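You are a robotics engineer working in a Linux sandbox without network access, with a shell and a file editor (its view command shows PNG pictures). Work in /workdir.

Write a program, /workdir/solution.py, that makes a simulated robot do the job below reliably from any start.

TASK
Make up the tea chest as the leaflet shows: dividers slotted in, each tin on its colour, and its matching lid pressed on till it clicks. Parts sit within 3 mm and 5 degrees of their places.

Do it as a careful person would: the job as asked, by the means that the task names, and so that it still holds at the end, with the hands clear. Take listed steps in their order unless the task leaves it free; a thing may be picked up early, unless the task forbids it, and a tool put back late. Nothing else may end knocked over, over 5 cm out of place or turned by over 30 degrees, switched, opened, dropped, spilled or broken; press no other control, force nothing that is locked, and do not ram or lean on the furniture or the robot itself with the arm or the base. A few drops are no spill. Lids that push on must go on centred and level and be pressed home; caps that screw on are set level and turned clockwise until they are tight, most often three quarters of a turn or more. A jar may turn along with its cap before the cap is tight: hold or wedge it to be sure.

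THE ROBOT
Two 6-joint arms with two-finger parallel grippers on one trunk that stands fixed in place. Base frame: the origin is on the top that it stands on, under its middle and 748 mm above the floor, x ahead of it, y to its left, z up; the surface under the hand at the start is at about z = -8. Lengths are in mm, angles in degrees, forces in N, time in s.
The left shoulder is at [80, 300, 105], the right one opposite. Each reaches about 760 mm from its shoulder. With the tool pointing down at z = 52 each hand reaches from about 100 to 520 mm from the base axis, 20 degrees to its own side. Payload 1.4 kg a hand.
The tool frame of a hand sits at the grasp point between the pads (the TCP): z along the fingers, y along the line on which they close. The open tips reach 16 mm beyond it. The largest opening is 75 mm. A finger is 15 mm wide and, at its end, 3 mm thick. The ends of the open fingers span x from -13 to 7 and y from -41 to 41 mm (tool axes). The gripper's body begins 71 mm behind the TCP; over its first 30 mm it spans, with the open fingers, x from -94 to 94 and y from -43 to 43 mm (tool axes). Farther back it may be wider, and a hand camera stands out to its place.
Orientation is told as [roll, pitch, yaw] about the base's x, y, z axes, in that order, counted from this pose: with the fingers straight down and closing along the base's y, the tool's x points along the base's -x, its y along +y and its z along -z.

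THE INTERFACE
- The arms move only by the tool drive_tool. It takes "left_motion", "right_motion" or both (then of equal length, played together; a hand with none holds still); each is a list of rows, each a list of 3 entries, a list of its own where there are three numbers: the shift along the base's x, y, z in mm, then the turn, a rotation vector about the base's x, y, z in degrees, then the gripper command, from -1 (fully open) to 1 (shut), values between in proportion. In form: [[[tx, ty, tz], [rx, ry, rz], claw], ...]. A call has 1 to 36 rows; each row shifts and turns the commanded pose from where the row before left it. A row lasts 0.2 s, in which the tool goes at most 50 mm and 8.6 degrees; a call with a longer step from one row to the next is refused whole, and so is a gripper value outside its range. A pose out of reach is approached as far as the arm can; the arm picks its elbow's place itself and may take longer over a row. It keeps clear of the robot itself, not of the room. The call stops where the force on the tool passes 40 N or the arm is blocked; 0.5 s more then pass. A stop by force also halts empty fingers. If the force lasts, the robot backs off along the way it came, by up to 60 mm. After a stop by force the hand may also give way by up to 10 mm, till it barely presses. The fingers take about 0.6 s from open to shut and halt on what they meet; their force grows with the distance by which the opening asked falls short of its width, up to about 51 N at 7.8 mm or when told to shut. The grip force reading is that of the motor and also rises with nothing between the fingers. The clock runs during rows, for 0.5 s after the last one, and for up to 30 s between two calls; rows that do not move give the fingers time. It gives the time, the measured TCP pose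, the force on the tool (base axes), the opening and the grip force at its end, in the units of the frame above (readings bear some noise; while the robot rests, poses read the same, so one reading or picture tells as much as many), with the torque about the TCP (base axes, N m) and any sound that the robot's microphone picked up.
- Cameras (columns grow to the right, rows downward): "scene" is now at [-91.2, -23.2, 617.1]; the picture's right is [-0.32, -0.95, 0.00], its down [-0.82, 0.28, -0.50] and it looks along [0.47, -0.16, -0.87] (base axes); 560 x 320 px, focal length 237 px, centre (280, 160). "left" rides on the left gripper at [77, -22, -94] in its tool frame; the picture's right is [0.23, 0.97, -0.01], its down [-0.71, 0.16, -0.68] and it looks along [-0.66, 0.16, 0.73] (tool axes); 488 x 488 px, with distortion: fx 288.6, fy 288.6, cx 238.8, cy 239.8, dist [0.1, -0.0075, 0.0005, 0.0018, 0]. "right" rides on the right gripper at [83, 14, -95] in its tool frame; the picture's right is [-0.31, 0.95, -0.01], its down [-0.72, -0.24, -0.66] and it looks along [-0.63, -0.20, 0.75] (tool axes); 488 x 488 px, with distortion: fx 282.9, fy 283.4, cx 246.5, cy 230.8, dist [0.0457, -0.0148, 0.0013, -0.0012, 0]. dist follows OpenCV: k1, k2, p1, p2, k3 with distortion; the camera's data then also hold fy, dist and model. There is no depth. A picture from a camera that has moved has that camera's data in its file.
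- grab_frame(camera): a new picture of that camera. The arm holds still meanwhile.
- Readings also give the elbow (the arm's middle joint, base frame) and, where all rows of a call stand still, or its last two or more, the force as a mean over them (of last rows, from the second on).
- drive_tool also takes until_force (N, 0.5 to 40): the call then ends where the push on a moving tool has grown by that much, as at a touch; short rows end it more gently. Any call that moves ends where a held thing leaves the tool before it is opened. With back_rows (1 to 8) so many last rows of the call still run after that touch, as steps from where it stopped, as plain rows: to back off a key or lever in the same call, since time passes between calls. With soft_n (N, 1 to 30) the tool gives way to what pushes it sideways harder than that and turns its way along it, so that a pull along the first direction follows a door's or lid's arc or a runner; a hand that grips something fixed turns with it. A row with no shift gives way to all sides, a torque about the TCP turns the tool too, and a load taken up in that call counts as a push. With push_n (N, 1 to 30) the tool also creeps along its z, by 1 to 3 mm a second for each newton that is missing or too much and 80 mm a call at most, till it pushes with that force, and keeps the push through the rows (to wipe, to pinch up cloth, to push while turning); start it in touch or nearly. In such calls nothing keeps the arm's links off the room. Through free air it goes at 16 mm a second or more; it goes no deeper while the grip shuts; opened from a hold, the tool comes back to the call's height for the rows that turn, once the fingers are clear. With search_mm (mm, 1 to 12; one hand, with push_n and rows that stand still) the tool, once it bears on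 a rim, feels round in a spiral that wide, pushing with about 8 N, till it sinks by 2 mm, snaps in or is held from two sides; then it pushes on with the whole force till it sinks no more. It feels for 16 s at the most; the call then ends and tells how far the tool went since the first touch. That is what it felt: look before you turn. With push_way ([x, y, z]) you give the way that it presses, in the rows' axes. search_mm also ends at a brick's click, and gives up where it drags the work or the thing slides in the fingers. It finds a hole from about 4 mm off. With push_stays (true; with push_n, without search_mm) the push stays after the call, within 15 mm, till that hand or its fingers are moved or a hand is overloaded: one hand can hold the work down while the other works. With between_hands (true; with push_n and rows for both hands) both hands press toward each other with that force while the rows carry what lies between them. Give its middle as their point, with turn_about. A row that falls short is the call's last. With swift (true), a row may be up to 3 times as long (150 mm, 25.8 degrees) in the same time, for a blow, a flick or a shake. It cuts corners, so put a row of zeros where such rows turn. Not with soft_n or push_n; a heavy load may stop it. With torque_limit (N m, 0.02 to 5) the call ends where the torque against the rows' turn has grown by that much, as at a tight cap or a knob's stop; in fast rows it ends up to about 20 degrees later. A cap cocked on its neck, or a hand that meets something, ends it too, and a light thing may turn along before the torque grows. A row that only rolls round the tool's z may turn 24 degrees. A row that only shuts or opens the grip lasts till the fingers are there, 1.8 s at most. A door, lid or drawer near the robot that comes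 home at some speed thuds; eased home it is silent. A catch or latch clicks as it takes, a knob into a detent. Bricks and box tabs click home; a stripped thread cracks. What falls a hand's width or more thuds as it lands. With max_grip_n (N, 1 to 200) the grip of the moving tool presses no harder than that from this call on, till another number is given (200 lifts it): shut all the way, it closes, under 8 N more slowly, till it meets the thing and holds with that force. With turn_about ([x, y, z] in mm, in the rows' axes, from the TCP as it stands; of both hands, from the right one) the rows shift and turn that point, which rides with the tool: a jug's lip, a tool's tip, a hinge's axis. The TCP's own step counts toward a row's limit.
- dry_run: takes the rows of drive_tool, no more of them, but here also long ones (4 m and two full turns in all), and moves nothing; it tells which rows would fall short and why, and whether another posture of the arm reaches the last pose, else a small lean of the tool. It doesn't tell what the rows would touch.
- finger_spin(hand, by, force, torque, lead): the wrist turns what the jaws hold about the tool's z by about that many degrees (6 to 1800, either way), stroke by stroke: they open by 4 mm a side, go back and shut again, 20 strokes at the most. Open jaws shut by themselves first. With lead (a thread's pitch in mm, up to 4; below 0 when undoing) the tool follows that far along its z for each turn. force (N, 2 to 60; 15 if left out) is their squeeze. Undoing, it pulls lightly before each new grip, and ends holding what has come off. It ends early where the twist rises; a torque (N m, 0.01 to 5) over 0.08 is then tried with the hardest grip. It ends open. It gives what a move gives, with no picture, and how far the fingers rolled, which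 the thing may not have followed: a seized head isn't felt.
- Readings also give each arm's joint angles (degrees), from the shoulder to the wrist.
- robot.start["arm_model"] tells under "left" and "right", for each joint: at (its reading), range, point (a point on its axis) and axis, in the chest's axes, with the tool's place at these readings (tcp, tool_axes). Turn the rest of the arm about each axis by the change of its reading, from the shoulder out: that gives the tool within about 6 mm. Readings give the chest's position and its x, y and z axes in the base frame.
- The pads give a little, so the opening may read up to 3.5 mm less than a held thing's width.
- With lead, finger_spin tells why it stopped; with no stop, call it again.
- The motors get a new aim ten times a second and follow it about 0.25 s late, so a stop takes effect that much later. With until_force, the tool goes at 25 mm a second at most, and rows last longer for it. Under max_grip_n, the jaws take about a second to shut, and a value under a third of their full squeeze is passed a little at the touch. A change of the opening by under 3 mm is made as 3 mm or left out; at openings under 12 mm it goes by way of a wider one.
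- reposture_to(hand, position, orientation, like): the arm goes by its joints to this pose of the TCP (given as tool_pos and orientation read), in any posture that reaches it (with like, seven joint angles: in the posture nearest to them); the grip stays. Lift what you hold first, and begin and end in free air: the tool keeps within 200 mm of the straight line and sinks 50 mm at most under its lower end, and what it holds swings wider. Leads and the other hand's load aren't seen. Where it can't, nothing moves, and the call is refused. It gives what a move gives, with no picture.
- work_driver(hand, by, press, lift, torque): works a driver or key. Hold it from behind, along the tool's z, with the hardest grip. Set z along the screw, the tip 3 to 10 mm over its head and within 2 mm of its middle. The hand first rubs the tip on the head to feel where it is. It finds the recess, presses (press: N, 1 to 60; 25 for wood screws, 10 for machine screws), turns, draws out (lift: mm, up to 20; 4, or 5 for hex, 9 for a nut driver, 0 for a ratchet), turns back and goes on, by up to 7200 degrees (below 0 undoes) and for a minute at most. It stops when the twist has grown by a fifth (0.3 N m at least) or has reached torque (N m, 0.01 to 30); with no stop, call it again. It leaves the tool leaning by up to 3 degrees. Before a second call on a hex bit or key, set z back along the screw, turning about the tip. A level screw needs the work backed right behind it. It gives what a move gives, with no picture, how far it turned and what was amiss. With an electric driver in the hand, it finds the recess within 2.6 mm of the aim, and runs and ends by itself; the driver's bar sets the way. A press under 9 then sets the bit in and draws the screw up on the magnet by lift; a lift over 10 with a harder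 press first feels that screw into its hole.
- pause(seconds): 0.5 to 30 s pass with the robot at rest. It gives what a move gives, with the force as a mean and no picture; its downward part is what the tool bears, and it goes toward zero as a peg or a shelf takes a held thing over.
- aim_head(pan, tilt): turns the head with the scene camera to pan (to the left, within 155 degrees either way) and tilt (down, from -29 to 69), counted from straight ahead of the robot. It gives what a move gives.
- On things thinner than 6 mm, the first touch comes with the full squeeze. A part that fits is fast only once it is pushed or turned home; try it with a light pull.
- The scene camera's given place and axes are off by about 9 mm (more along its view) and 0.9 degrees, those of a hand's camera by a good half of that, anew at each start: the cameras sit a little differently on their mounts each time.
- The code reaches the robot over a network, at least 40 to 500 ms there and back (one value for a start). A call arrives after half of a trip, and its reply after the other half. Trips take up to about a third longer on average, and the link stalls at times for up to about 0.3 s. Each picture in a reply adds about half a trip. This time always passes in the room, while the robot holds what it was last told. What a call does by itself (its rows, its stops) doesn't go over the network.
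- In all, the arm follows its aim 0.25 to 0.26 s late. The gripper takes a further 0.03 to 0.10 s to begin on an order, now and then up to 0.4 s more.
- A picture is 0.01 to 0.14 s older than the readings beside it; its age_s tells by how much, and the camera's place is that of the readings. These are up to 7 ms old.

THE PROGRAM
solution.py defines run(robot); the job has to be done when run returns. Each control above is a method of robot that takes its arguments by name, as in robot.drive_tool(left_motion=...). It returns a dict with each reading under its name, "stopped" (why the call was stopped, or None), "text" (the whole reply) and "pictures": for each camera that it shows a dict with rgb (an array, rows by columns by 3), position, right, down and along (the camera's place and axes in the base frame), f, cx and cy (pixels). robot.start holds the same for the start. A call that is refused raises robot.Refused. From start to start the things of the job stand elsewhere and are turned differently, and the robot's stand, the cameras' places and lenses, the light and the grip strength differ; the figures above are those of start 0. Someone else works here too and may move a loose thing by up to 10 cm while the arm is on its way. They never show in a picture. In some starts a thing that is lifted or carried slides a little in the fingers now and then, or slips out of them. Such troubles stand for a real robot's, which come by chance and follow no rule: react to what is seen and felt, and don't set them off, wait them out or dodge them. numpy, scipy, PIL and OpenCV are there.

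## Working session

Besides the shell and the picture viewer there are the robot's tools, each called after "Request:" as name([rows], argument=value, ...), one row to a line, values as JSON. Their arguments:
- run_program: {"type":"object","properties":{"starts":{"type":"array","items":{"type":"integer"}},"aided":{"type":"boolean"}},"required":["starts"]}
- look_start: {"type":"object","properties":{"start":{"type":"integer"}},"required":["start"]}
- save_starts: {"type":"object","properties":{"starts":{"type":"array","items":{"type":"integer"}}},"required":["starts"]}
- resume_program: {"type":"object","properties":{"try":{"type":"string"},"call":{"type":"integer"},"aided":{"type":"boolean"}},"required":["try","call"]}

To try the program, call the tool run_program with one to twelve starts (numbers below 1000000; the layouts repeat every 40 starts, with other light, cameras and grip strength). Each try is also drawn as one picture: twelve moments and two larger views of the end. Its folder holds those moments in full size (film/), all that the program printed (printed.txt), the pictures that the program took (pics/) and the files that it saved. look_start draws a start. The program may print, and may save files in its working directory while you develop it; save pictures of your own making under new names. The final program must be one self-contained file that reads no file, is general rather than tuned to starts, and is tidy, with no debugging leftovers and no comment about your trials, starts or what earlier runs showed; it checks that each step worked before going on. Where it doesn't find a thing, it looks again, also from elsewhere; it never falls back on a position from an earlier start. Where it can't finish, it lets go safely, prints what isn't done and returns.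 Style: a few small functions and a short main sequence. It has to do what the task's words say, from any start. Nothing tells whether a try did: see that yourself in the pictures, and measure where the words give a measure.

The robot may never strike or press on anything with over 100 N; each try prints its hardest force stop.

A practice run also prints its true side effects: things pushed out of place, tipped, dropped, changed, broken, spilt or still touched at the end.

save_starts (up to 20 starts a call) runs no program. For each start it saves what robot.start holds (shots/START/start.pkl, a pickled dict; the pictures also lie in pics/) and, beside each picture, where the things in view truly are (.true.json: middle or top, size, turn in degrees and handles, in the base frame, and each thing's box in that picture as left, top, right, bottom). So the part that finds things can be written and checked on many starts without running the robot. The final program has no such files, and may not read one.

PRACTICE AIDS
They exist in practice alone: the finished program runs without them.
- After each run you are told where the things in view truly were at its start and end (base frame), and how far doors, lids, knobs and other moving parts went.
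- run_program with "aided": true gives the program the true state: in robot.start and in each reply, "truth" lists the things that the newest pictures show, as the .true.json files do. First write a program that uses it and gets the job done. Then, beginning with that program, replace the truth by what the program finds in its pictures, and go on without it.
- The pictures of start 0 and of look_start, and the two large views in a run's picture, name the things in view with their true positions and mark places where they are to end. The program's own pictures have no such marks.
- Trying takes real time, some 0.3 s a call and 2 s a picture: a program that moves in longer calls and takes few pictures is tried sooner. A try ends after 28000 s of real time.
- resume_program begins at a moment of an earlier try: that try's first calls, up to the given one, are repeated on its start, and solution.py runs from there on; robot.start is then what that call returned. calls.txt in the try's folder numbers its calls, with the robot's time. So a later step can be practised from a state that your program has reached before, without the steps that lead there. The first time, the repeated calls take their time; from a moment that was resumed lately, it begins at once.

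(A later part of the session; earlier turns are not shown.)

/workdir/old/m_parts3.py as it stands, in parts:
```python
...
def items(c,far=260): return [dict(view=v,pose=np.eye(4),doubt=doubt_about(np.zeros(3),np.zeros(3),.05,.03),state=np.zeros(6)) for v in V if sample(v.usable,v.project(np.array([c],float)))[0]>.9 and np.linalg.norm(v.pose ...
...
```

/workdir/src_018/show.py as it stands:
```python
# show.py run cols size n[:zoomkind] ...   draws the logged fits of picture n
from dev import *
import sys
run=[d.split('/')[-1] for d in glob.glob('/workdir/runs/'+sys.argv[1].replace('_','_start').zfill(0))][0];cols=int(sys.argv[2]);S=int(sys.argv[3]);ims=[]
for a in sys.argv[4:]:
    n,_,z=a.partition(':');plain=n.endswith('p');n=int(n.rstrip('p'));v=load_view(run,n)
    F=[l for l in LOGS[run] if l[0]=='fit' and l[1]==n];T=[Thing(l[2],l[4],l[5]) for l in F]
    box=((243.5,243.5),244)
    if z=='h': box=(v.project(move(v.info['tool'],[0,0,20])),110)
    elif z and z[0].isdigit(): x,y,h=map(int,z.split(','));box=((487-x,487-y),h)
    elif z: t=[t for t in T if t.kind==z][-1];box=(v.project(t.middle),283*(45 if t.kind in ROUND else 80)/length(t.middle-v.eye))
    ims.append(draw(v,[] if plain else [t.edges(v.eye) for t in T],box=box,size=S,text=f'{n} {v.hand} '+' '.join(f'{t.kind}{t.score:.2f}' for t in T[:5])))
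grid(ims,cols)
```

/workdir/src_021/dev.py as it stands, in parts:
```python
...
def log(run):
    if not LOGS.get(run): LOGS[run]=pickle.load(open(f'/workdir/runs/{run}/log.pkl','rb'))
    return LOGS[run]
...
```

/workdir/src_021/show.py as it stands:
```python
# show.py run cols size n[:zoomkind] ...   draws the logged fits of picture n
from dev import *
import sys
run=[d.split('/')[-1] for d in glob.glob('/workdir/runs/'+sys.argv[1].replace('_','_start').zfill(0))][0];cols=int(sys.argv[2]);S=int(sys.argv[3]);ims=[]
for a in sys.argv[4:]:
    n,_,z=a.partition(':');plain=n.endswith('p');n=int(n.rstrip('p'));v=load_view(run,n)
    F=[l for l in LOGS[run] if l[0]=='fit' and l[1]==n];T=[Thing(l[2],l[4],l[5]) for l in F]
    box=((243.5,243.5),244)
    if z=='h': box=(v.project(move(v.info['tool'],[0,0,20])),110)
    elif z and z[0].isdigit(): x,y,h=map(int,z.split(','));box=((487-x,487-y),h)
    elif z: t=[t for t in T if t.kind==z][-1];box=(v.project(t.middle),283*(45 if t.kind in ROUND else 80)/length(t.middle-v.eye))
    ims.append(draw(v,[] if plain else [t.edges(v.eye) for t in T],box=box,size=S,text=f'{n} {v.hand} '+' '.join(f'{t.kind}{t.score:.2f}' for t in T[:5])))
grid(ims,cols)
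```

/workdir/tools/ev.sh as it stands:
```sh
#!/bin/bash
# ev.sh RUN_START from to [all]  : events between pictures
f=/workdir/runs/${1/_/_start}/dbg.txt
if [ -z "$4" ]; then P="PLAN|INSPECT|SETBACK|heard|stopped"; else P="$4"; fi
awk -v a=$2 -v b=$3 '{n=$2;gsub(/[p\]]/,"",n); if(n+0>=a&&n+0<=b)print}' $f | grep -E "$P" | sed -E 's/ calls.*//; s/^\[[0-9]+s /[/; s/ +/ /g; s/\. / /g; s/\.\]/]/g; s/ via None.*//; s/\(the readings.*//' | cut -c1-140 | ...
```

View /workdir/runs/024_start34/film.png

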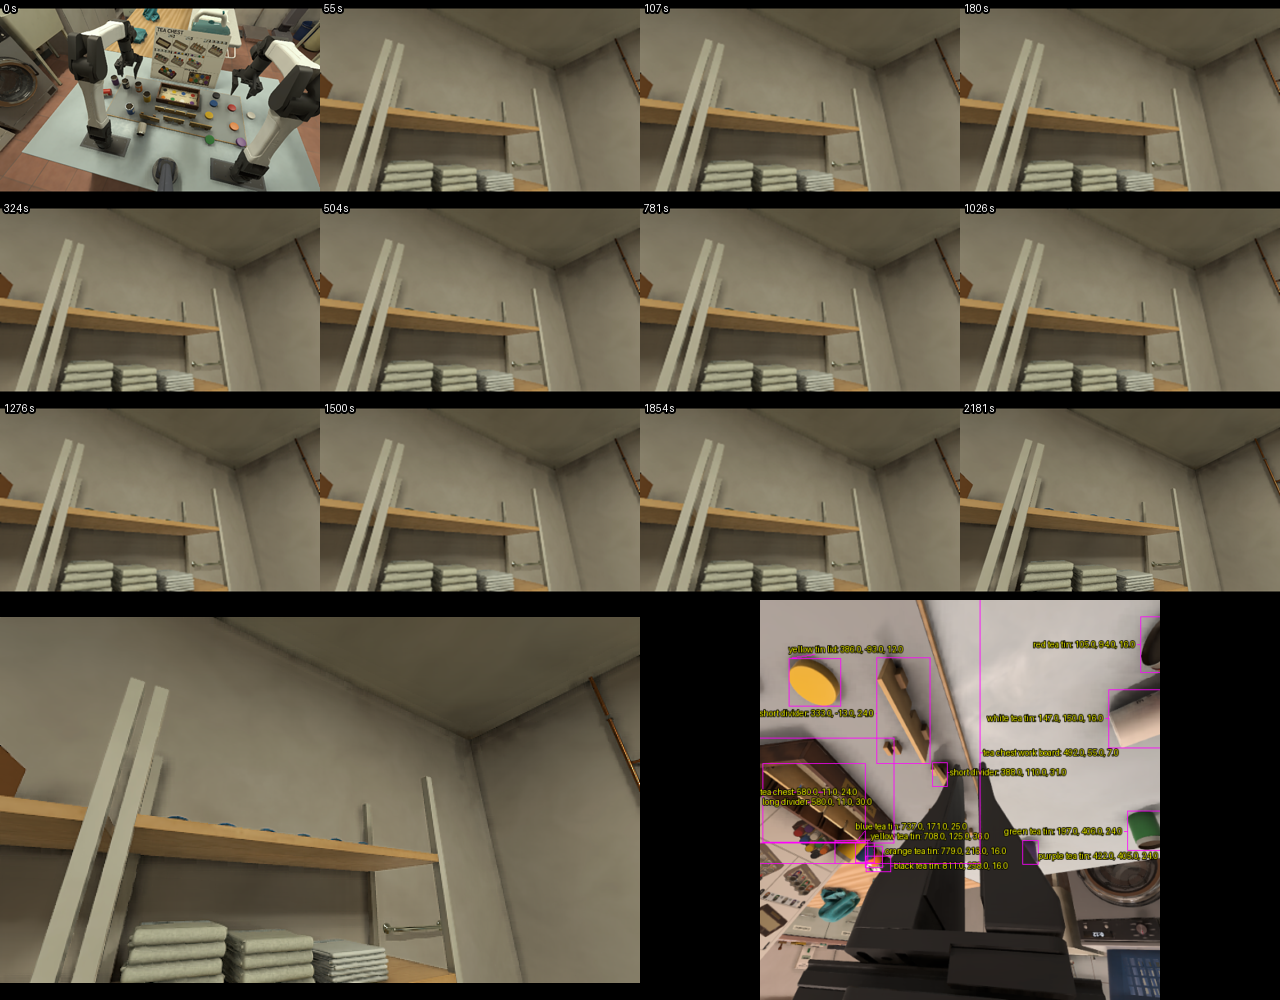

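```bash
cd /workdir/src; export OMP_NUM_THREADS=1; python show.py 024_34 3 420 25 26 28 31 37 66; grep calib ../runs/024_start34/dbg.txt; ../tools/ev.sh 024_34 63 67 . | cut -c1-130 | head -40; cat where.py | head -30
```

```text
[114s p15] calib scale 0.9832 [400.17   6.91  11.1 ] 14 rms [0.53 0.52 0.53 0.17 0.15 0.12] [ 0.43  0.34  0.07 -2.32  0.38  0.67] [-0.62  0.61  0.    0.17 -2.35  1.06]
[114s p15] calib scale 0.9833 [401.19   6.69  11.02] 14 rms [0.53 0.52 0.53 0.14 0.15 0.11] [ 0.44  0.33  0.08 -2.33  0.38  0.53] [-0.64  0.63  0.02  0.14 -2.35  1.12]
[p63] fit chest 0.81 [ 0.2 0.5 0.7 0.1 -0.2 0.1]
[p63] fit long 0.71 [-0.4 -0.4 -0 0 -0 -0 ]
[p63] fit long 0.71 [-0.2 -0 -2.6 -0 0.1 -0 ]
[p63] INSPECT long divider [-0.44 -0.41 -0 ] ln0.0 s0.71 
[p63] PLAN short divider short [ 236 -131 23] ln0 s0.70 right tilt 12 x 31
[p63] set_jaws 75.0 [0 0 0 0 0 0] open 74.4
[p64] fit short 0.81 [ 3.8 3.7 0.1 0 0.2 -0.3]
[p64] fit short 0.94 [ 8.9 0.4 -0.5 1 -7.5 -0.1]
[p64] scan right 19 19 + [] - []
[p65] fit short 0.54 [ 0.4 -2.2 -0.5 -0 0.2 0.2]
[p65] fit short 0.92 [ 6.4 0.2 -2.3 -0.4 -7.8 -0 ]
[p65] set_jaws 15.6 [-0.1 0.2 0 0 0 0 ] open 15.0
[p65] settle 1 [ 0.5 -0.3 -0.2 -0.3 0.1 -0.1]
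[p65] settle 3 [ 0.8 0.3 -0.6 0 -0.1 0.1]
[p65] set_jaws 0.0 [-4.2 -0.5 -0.9 0.2 1.3 -0.9] open 5.4
[p66] fit short 0.33 [ 0.6 -0.7 -2.8 -0.1 -1.9 0.3]
[p66] fit short 0.55 [ 1.2 5 4.1 -0 -0.2 1 ]
[p66] call 341 drive_tool ['stopped in row 3 (right hand): the held thing left the tool; the commanded pose is now the measured on
[p66] SETBACK stopped in row 3 (right hand): the held thing left the tool; the commanded pose is now the measured one
[p66] set_jaws 10.0 [ 0.1 -0.2 -0.1 -0 0.1 -0 ] open 9.9
[p66] set_jaws 12.0 [ 0.1 -0 0 -0 -0.1 0 ] open 12.2
[p66] set_jaws 12.0 [-0.7 0.8 -0.2 -0 0 0.1] open 13.0
[p67] scan right 20 17 + ['red lid [ 405 -236 11] ln0 s0.91', 'short [489 213 13] ln90 s0.80'] - ['blue lid [ 404 -198 11] ln0 s0.
# where.py run 'name' from to [count] : pictures that show the true thing
from replay import *
import sys
run=sys.argv[1].replace('_','_start');a,z=int(sys.argv[3]),int(sys.argv[4]);T=[(l[2],t) for l in log(run) if l[0]=='truth' for t in l[1] if t['name']==sys.argv[2]];ims=[];C=[]
for l in log(run):
    if l[0]=='look' and a<=l[1]<=z:
        t=min(T,key=lambda x:abs(x[0]-l[1]))[1];c=move(undo(l[3]['pose']),t['centre'])
        if c[2]>0 and np.abs(c[:2]/c[2]).max()<.75: C.append((length(c),l[1],t))
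for d,n,t in sorted(C,key=lambda c:c[0]):
    b,v=bench_at(run,n)
    if v.shows(np.array([t['centre']]))[0] and len(ims)<int((sys.argv[5:] or [5])[0]):
        if not ims: print(t,b.chest.local(t['centre']))
        ims.append(draw(v,[o.edges(v.eye)[::3] for o in b.loose if length(o.middle-t['centre'])<90],box=(v.project(np.array(t['centre'])),283*75/d),size=300,text=f'{n} d{d:.0f}'))
grid(ims,5)
```

View /workdir/pics/m.png

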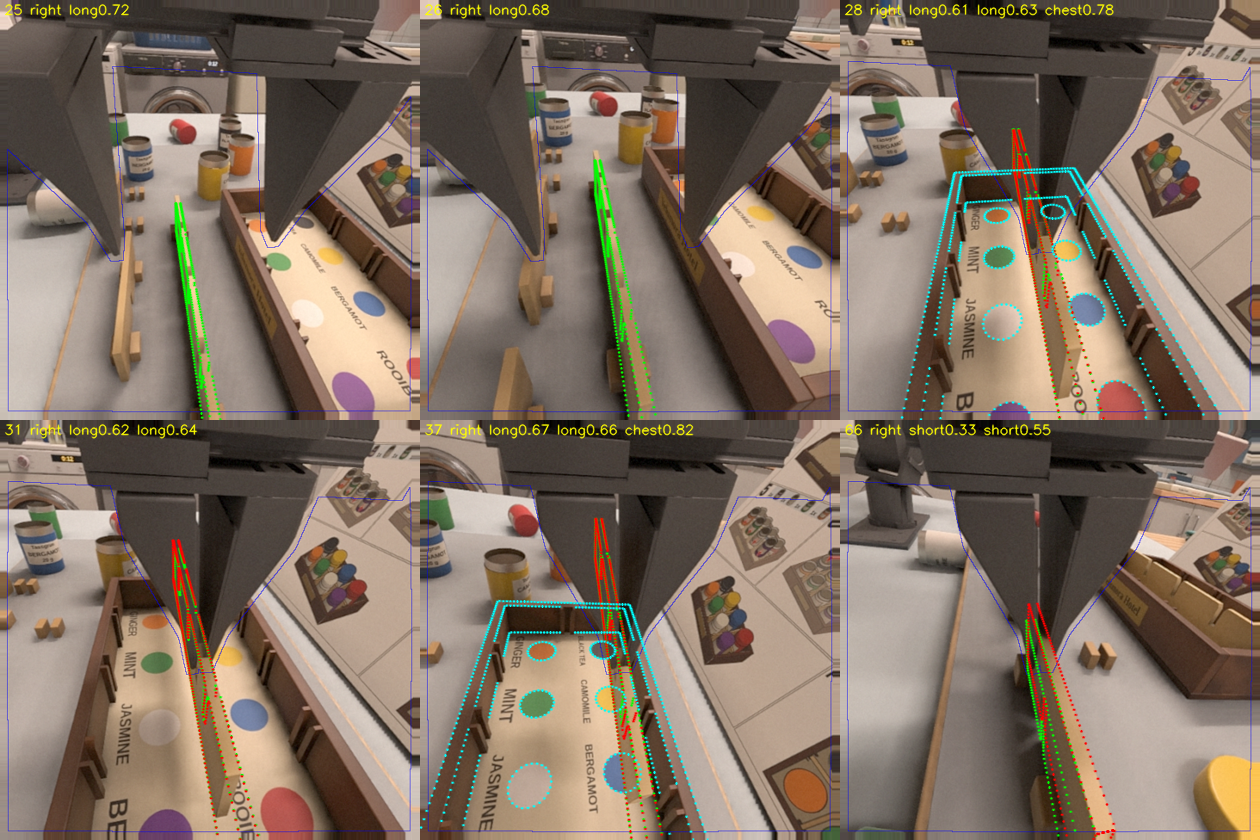

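```bash
cd /workdir/src; export OMP_NUM_THREADS=1; cat dev.py replay.py; cat > tr.py <<'E'
# tr.py run name from to : true poses as they change
from replay import *
import sys
run=sys.argv[1].replace('_','_start');last={}
for l in log(run):
    if l[0]=='truth' and int(sys.argv[3])<=l[2]<=int(sys.argv[4]):
        for t in l[1]:
            if sys.argv[2] in t['name']:
                k=(t['name'],tuple(np.round(t['centre']).astype(int)))
                if k not in last: last[k]=1;print(l[2],{a:(np.round(b,1).tolist() if not isinstance(b,(str,dict)) else b) for a,b in t.items() if a not in('box','size','boxes','handles')})
E
python tr.py 024_34 divider 20 68; python tr.py 024_34 board 1 68
```

```text
from s3_parts import *
from plot import *
import pickle,glob
np.set_printoptions(precision=2,suppress=True,linewidth=200)
def draw(view,edgesets,sc=1.5,flip=True,text='',box=None,size=None):
    im=(255*view.rgb[...,::-1]**0.75).astype(np.uint8)
    b=cv2.morphologyEx(np.uint8(view.usable>0.5),cv2.MORPH_GRADIENT,np.ones((2,2)))>0; im[b]=(im[b]*.5+[127,0,0])
    o=np.zeros(2)
    if box is not None:
        c,h=box; h=int(h); o=np.round(np.array(c)-h).astype(int); sc=size/(2*h)
        im=cv2.warpAffine(im,np.float32([[1,0,-o[0]],[0,1,-o[1]]]),(2*h,2*h)); im=cv2.resize(im,(size,size),interpolation=cv2.INTER_CUBIC)
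    else: im=cv2.resize(im,None,fx=sc,fy=sc,interpolation=cv2.INTER_CUBIC)
    for k,e in enumerate(edgesets):
        if len(e)==0: continue
        for p in ((view.project(e[:,:3])-o+.5)*sc-.5).clip(-99,9999): cv2.circle(im,(int(p[0]*8),int(p[1]*8)),5,[(0,255,0),(0,0,255),(255,255,0),(255,0,255)][k%4],-1,cv2.LINE_AA,3)
    if flip: im=np.ascontiguousarray(im[::-1,::-1])
    for i,t in enumerate(text.split('\n')): cv2.putText(im,t,(4,14+15*i),0,.45,(0,255,255),1,cv2.LINE_AA)
    return im

import json
def truth(s):
    T={}
    for f in glob.glob(f'/workdir/shots/{s}/pics/*.true.json'):
        for t in json.load(open(f))['things']: T[(t['name'],tuple(t['centre']))]=t
    return list(T.values())

from PIL import Image
def load_view(run,n):
    d=f'/workdir/runs/{run}';L=LOGS.setdefault(run,None) or pickle.load(open(d+'/log.pkl','rb'));LOGS[run]=L
    _,_,h,i=[l for l in L if l[0]=='look' and l[1]==n][0]
    f=sorted(glob.glob(d+'/pics/*_*.png'),key=lambda x:int(x.split('/')[-1].split('_')[0]));f=[x for x in f if not x.split('/')[-1].startswith('000')][n-1]
    p=json.load(open(f[:-4]+'.json'));p['rgb']=np.array(Image.open(f).convert('RGB'));v=View(p);v.pose=i['pose'];v.grey=i['grey'];v.info=i;v.hand=h
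    Thing.scale=i['scale'];v.mask_own_hand(i['tool'],i['opening']);return v
LOGS={}
def log(run):
    if not LOGS.get(run): LOGS[run]=pickle.load(open(f'/workdir/runs/{run}/log.pkl','rb'))
    return LOGS[run]
KIND={'long divider':'long','short divider':'short'}
def kind_of(t): return KIND.get(t['name']) or ('lid' if t['name'].endswith('tin lid') else 'tin' if t['name'].endswith('tea tin') else None)
def truth_at(run,n):
    return [t for l in log(run) if l[0]=='truth' and l[2]==n for t in l[1] if kind_of(t)]
from dev import *
from s8_job import *
def bench_at(run,n):
    v=load_view(run,n);i=v.info;b=Bench.__new__(Bench);b.chest=Thing('chest',i['chest']);b.seats=leaflet_steps([0,4,2,7,5,6,3,1])
    P=[Thing(*p[:3]) for p in i['parts']]
    for p,x in zip(P,i['parts']): p.sure=True;p.readings=np.r_[x[3],1]
    b.loose=P[:i['nloose']];b.places=np.zeros((1,3));b.interest=np.zeros(1)
    for p in P[i['nloose']:]:
        s=min((s for s in b.seats if s.kind==p.kind),key=lambda s:length(s.goal(b.chest).middle-p.middle));s.thing=p;s.done=True
    b.arms=[]
    for h in SIDE:
        L=[l for l in log(run) if l[0]=='look' and l[2]==h];j=min(L[7:] or L,key=lambda l:abs(l[1]-n))[3]
        a=Arm.__new__(Arm);a.hand=h;a.motors=j['motors'];a.bias=j['q']-j['motors'];a.base=j['tool']@undo(forward(h,j['q'])[0]);a.mount=j['mount'];a.opening=j['opening'];a.dead_ends=[];a.held=None;b.arms.append(a)
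        if h==v.hand: b.busy=a
    return b,v
def fits(run,n): return [Thing(l[2],l[4],l[5]) for l in log(run) if l[0]=='fit' and l[1]==n]
20 {'name': 'long divider', 'centre': [283.0, 5.0, 24.0], 'yaw': -91.0, 'tilt': 0, 'foot_top_z': [6.0, 43.0]}
20 {'name': 'short divider', 'centre': [217.0, 127.0, 24.0], 'yaw': 87.0, 'tilt': 0, 'foot_top_z': [6.0, 43.0]}
20 {'name': 'short divider', 'centre': [236.0, 6.0, 24.0], 'yaw': 89.0, 'tilt': 0, 'foot_top_z': [6.0, 43.0]}
22 {'name': 'short divider', 'centre': [234.0, -129.0, 24.0], 'yaw': -91.0, 'tilt': 0, 'foot_top_z': [6.0, 43.0]}
27 {'name': 'long divider', 'centre': [283.0, 6.0, 71.0], 'yaw': -91.0, 'tilt': 0, 'foot_top_z': [53.0, 90.0]}
28 {'name': 'long divider', 'centre': [394.0, 24.0, 72.0], 'yaw': -91.0, 'tilt': 1, 'foot_top_z': [52.0, 93.0]}
29 {'name': 'long divider', 'centre': [396.0, 23.0, 66.0], 'yaw': -91.0, 'tilt': 1, 'foot_top_z': [46.0, 86.0]}
30 {'name': 'long divider', 'centre': [395.0, 24.0, 66.0], 'yaw': -91.0, 'tilt': 1, 'foot_top_z': [46.0, 86.0]}
31 {'name': 'long divider', 'centre': [395.0, 25.0, 59.0], 'yaw': -91.0, 'tilt': 2, 'foot_top_z': [36.0, 81.0]}
32 {'name': 'long divider', 'centre': [397.0, 25.0, 102.0], 'yaw': -90.0, 'tilt': 9, 'foot_top_z': [66.0, 138.0]}
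34 {'name': 'long divider', 'centre': [396.0, 26.0, 68.0], 'yaw': -91.0, 'tilt': 1, 'foot_top_z': [47.0, 89.0]}
35 {'name': 'long divider', 'centre': [395.0, 26.0, 60.0], 'yaw': -91.0, 'tilt': 1, 'foot_top_z': [39.0, 81.0]}
36 {'name': 'long divider', 'centre': [418.0, 49.0, 98.0], 'yaw': -90.0, 'tilt': 13, 'foot_top_z': [57.0, 140.0]}
38 {'name': 'long divider', 'centre': [400.0, 32.0, 73.0], 'yaw': -90.0, 'tilt': 7, 'foot_top_z': [41.0, 104.0]}
39 {'name': 'long divider', 'centre': [403.0, 33.0, 81.0], 'yaw': -90.0, 'tilt': 7, 'foot_top_z': [49.0, 113.0]}
40 {'name': 'long divider', 'centre': [400.0, 31.0, 74.0], 'yaw': -90.0, 'tilt': 6, 'foot_top_z': [43.0, 105.0]}
41 {'name': 'long divider', 'centre': [399.0, 30.0, 61.0], 'yaw': -90.0, 'tilt': 5, 'foot_top_z': [33.0, 89.0]}
42 {'name': 'long divider', 'centre': [432.0, 63.0, 103.0], 'yaw': -88.0, 'tilt': 19, 'foot_top_z': [54.0, 152.0]}
43 {'name': 'long divider', 'centre': [260.0, -518.0, 14.0], 'yaw': 135.0, 'tilt': 0, 'foot_top_z': [-4.0, 33.0]}
45 {'name': 'long divider', 'centre': [259.0, -518.0, 73.0], 'yaw': 135.0, 'tilt': 1, 'foot_top_z': [51.0, 94.0]}
46 {'name': 'long divider', 'centre': [395.0, 37.0, 77.0], 'yaw': -90.0, 'tilt': 3, 'foot_top_z': [52.0, 101.0]}
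47 {'name': 'long divider', 'centre': [397.0, 37.0, 66.0], 'yaw': -91.0, 'tilt': 3, 'foot_top_z': [42.0, 90.0]}
48 {'name': 'long divider', 'centre': [396.0, 38.0, 66.0], 'yaw': -91.0, 'tilt': 3, 'foot_top_z': [42.0, 90.0]}
49 {'name': 'long divider', 'centre': [396.0, 39.0, 58.0], 'yaw': -91.0, 'tilt': 3, 'foot_top_z': [34.0, 82.0]}
50 {'name': 'long divider', 'centre': [397.0, 39.0, 105.0], 'yaw': -91.0, 'tilt': 10, 'foot_top_z': [68.0, 142.0]}
52 {'name': 'long divider', 'centre': [396.0, 38.0, 68.0], 'yaw': -91.0, 'tilt': 1, 'foot_top_z': [47.0, 89.0]}
53 {'name': 'long divider', 'centre': [396.0, 39.0, 61.0], 'yaw': -91.0, 'tilt': 1, 'foot_top_z': [42.0, 81.0]}
54 {'name': 'long divider', 'centre': [268.0, -527.0, 14.0], 'yaw': 134.0, 'tilt': 0, 'foot_top_z': [-4.0, 33.0]}
58 {'name': 'long divider', 'centre': [268.0, -528.0, 65.0], 'yaw': 134.0, 'tilt': 0, 'foot_top_z': [46.0, 84.0]}
59 {'name': 'long divider', 'centre': [395.0, 4.0, 73.0], 'yaw': -91.0, 'tilt': 1, 'foot_top_z': [53.0, 93.0]}
60 {'name': 'long divider', 'centre': [396.0, 3.0, 67.0], 'yaw': -91.0, 'tilt': 1, 'foot_top_z': [48.0, 87.0]}
61 {'name': 'long divider', 'centre': [395.0, 5.0, 67.0], 'yaw': -91.0, 'tilt': 0, 'foot_top_z': [49.0, 86.0]}
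62 {'name': 'long divider', 'centre': [396.0, 5.0, 51.0], 'yaw': -91.0, 'tilt': 2, 'foot_top_z': [30.0, 72.0]}
63 {'name': 'long divider', 'centre': [395.0, 5.0, 30.0], 'yaw': -91.0, 'tilt': 0, 'foot_top_z': [11.0, 49.0]}
66 {'name': 'long divider', 'centre': [382.0, 1.0, 40.0], 'yaw': -92.0, 'tilt': 3, 'foot_top_z': [20.0, 61.0]}
66 {'name': 'short divider', 'centre': [207.0, 128.0, 43.0], 'yaw': 85.0, 'tilt': 3, 'foot_top_z': [23.0, 62.0]}
66 {'name': 'short divider', 'centre': [223.0, 6.0, 43.0], 'yaw': 88.0, 'tilt': 3, 'foot_top_z': [24.0, 63.0]}
66 {'name': 'short divider', 'centre': [217.0, -129.0, 46.0], 'yaw': -92.0, 'tilt': 5, 'foot_top_z': [27.0, 66.0]}
67 {'name': 'long divider', 'centre': [580.0, 11.0, 30.0], 'yaw': -119.0, 'tilt': 0, 'foot_top_z': [11.0, 49.0]}
67 {'name': 'short divider', 'centre': [482.0, 206.0, 16.0], 'yaw': 34.0, 'tilt': 90, 'foot_top_z': [6.0, 26.0]}
67 {'name': 'short divider', 'centre': [388.0, 110.0, 31.0], 'yaw': 62.0, 'tilt': 33, 'foot_top_z': [14.0, 48.0]}
67 {'name': 'short divider', 'centre': [333.0, -13.0, 24.0], 'yaw': -118.0, 'tilt': 0, 'foot_top_z': [6.0, 43.0]}
1 {'name': 'tea chest work board', 'centre': [344.0, 5.0, 7.0], 'yaw': -91.0, 'tilt': 0, 'foot_top_z': [-4.0, 18.0]}
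```

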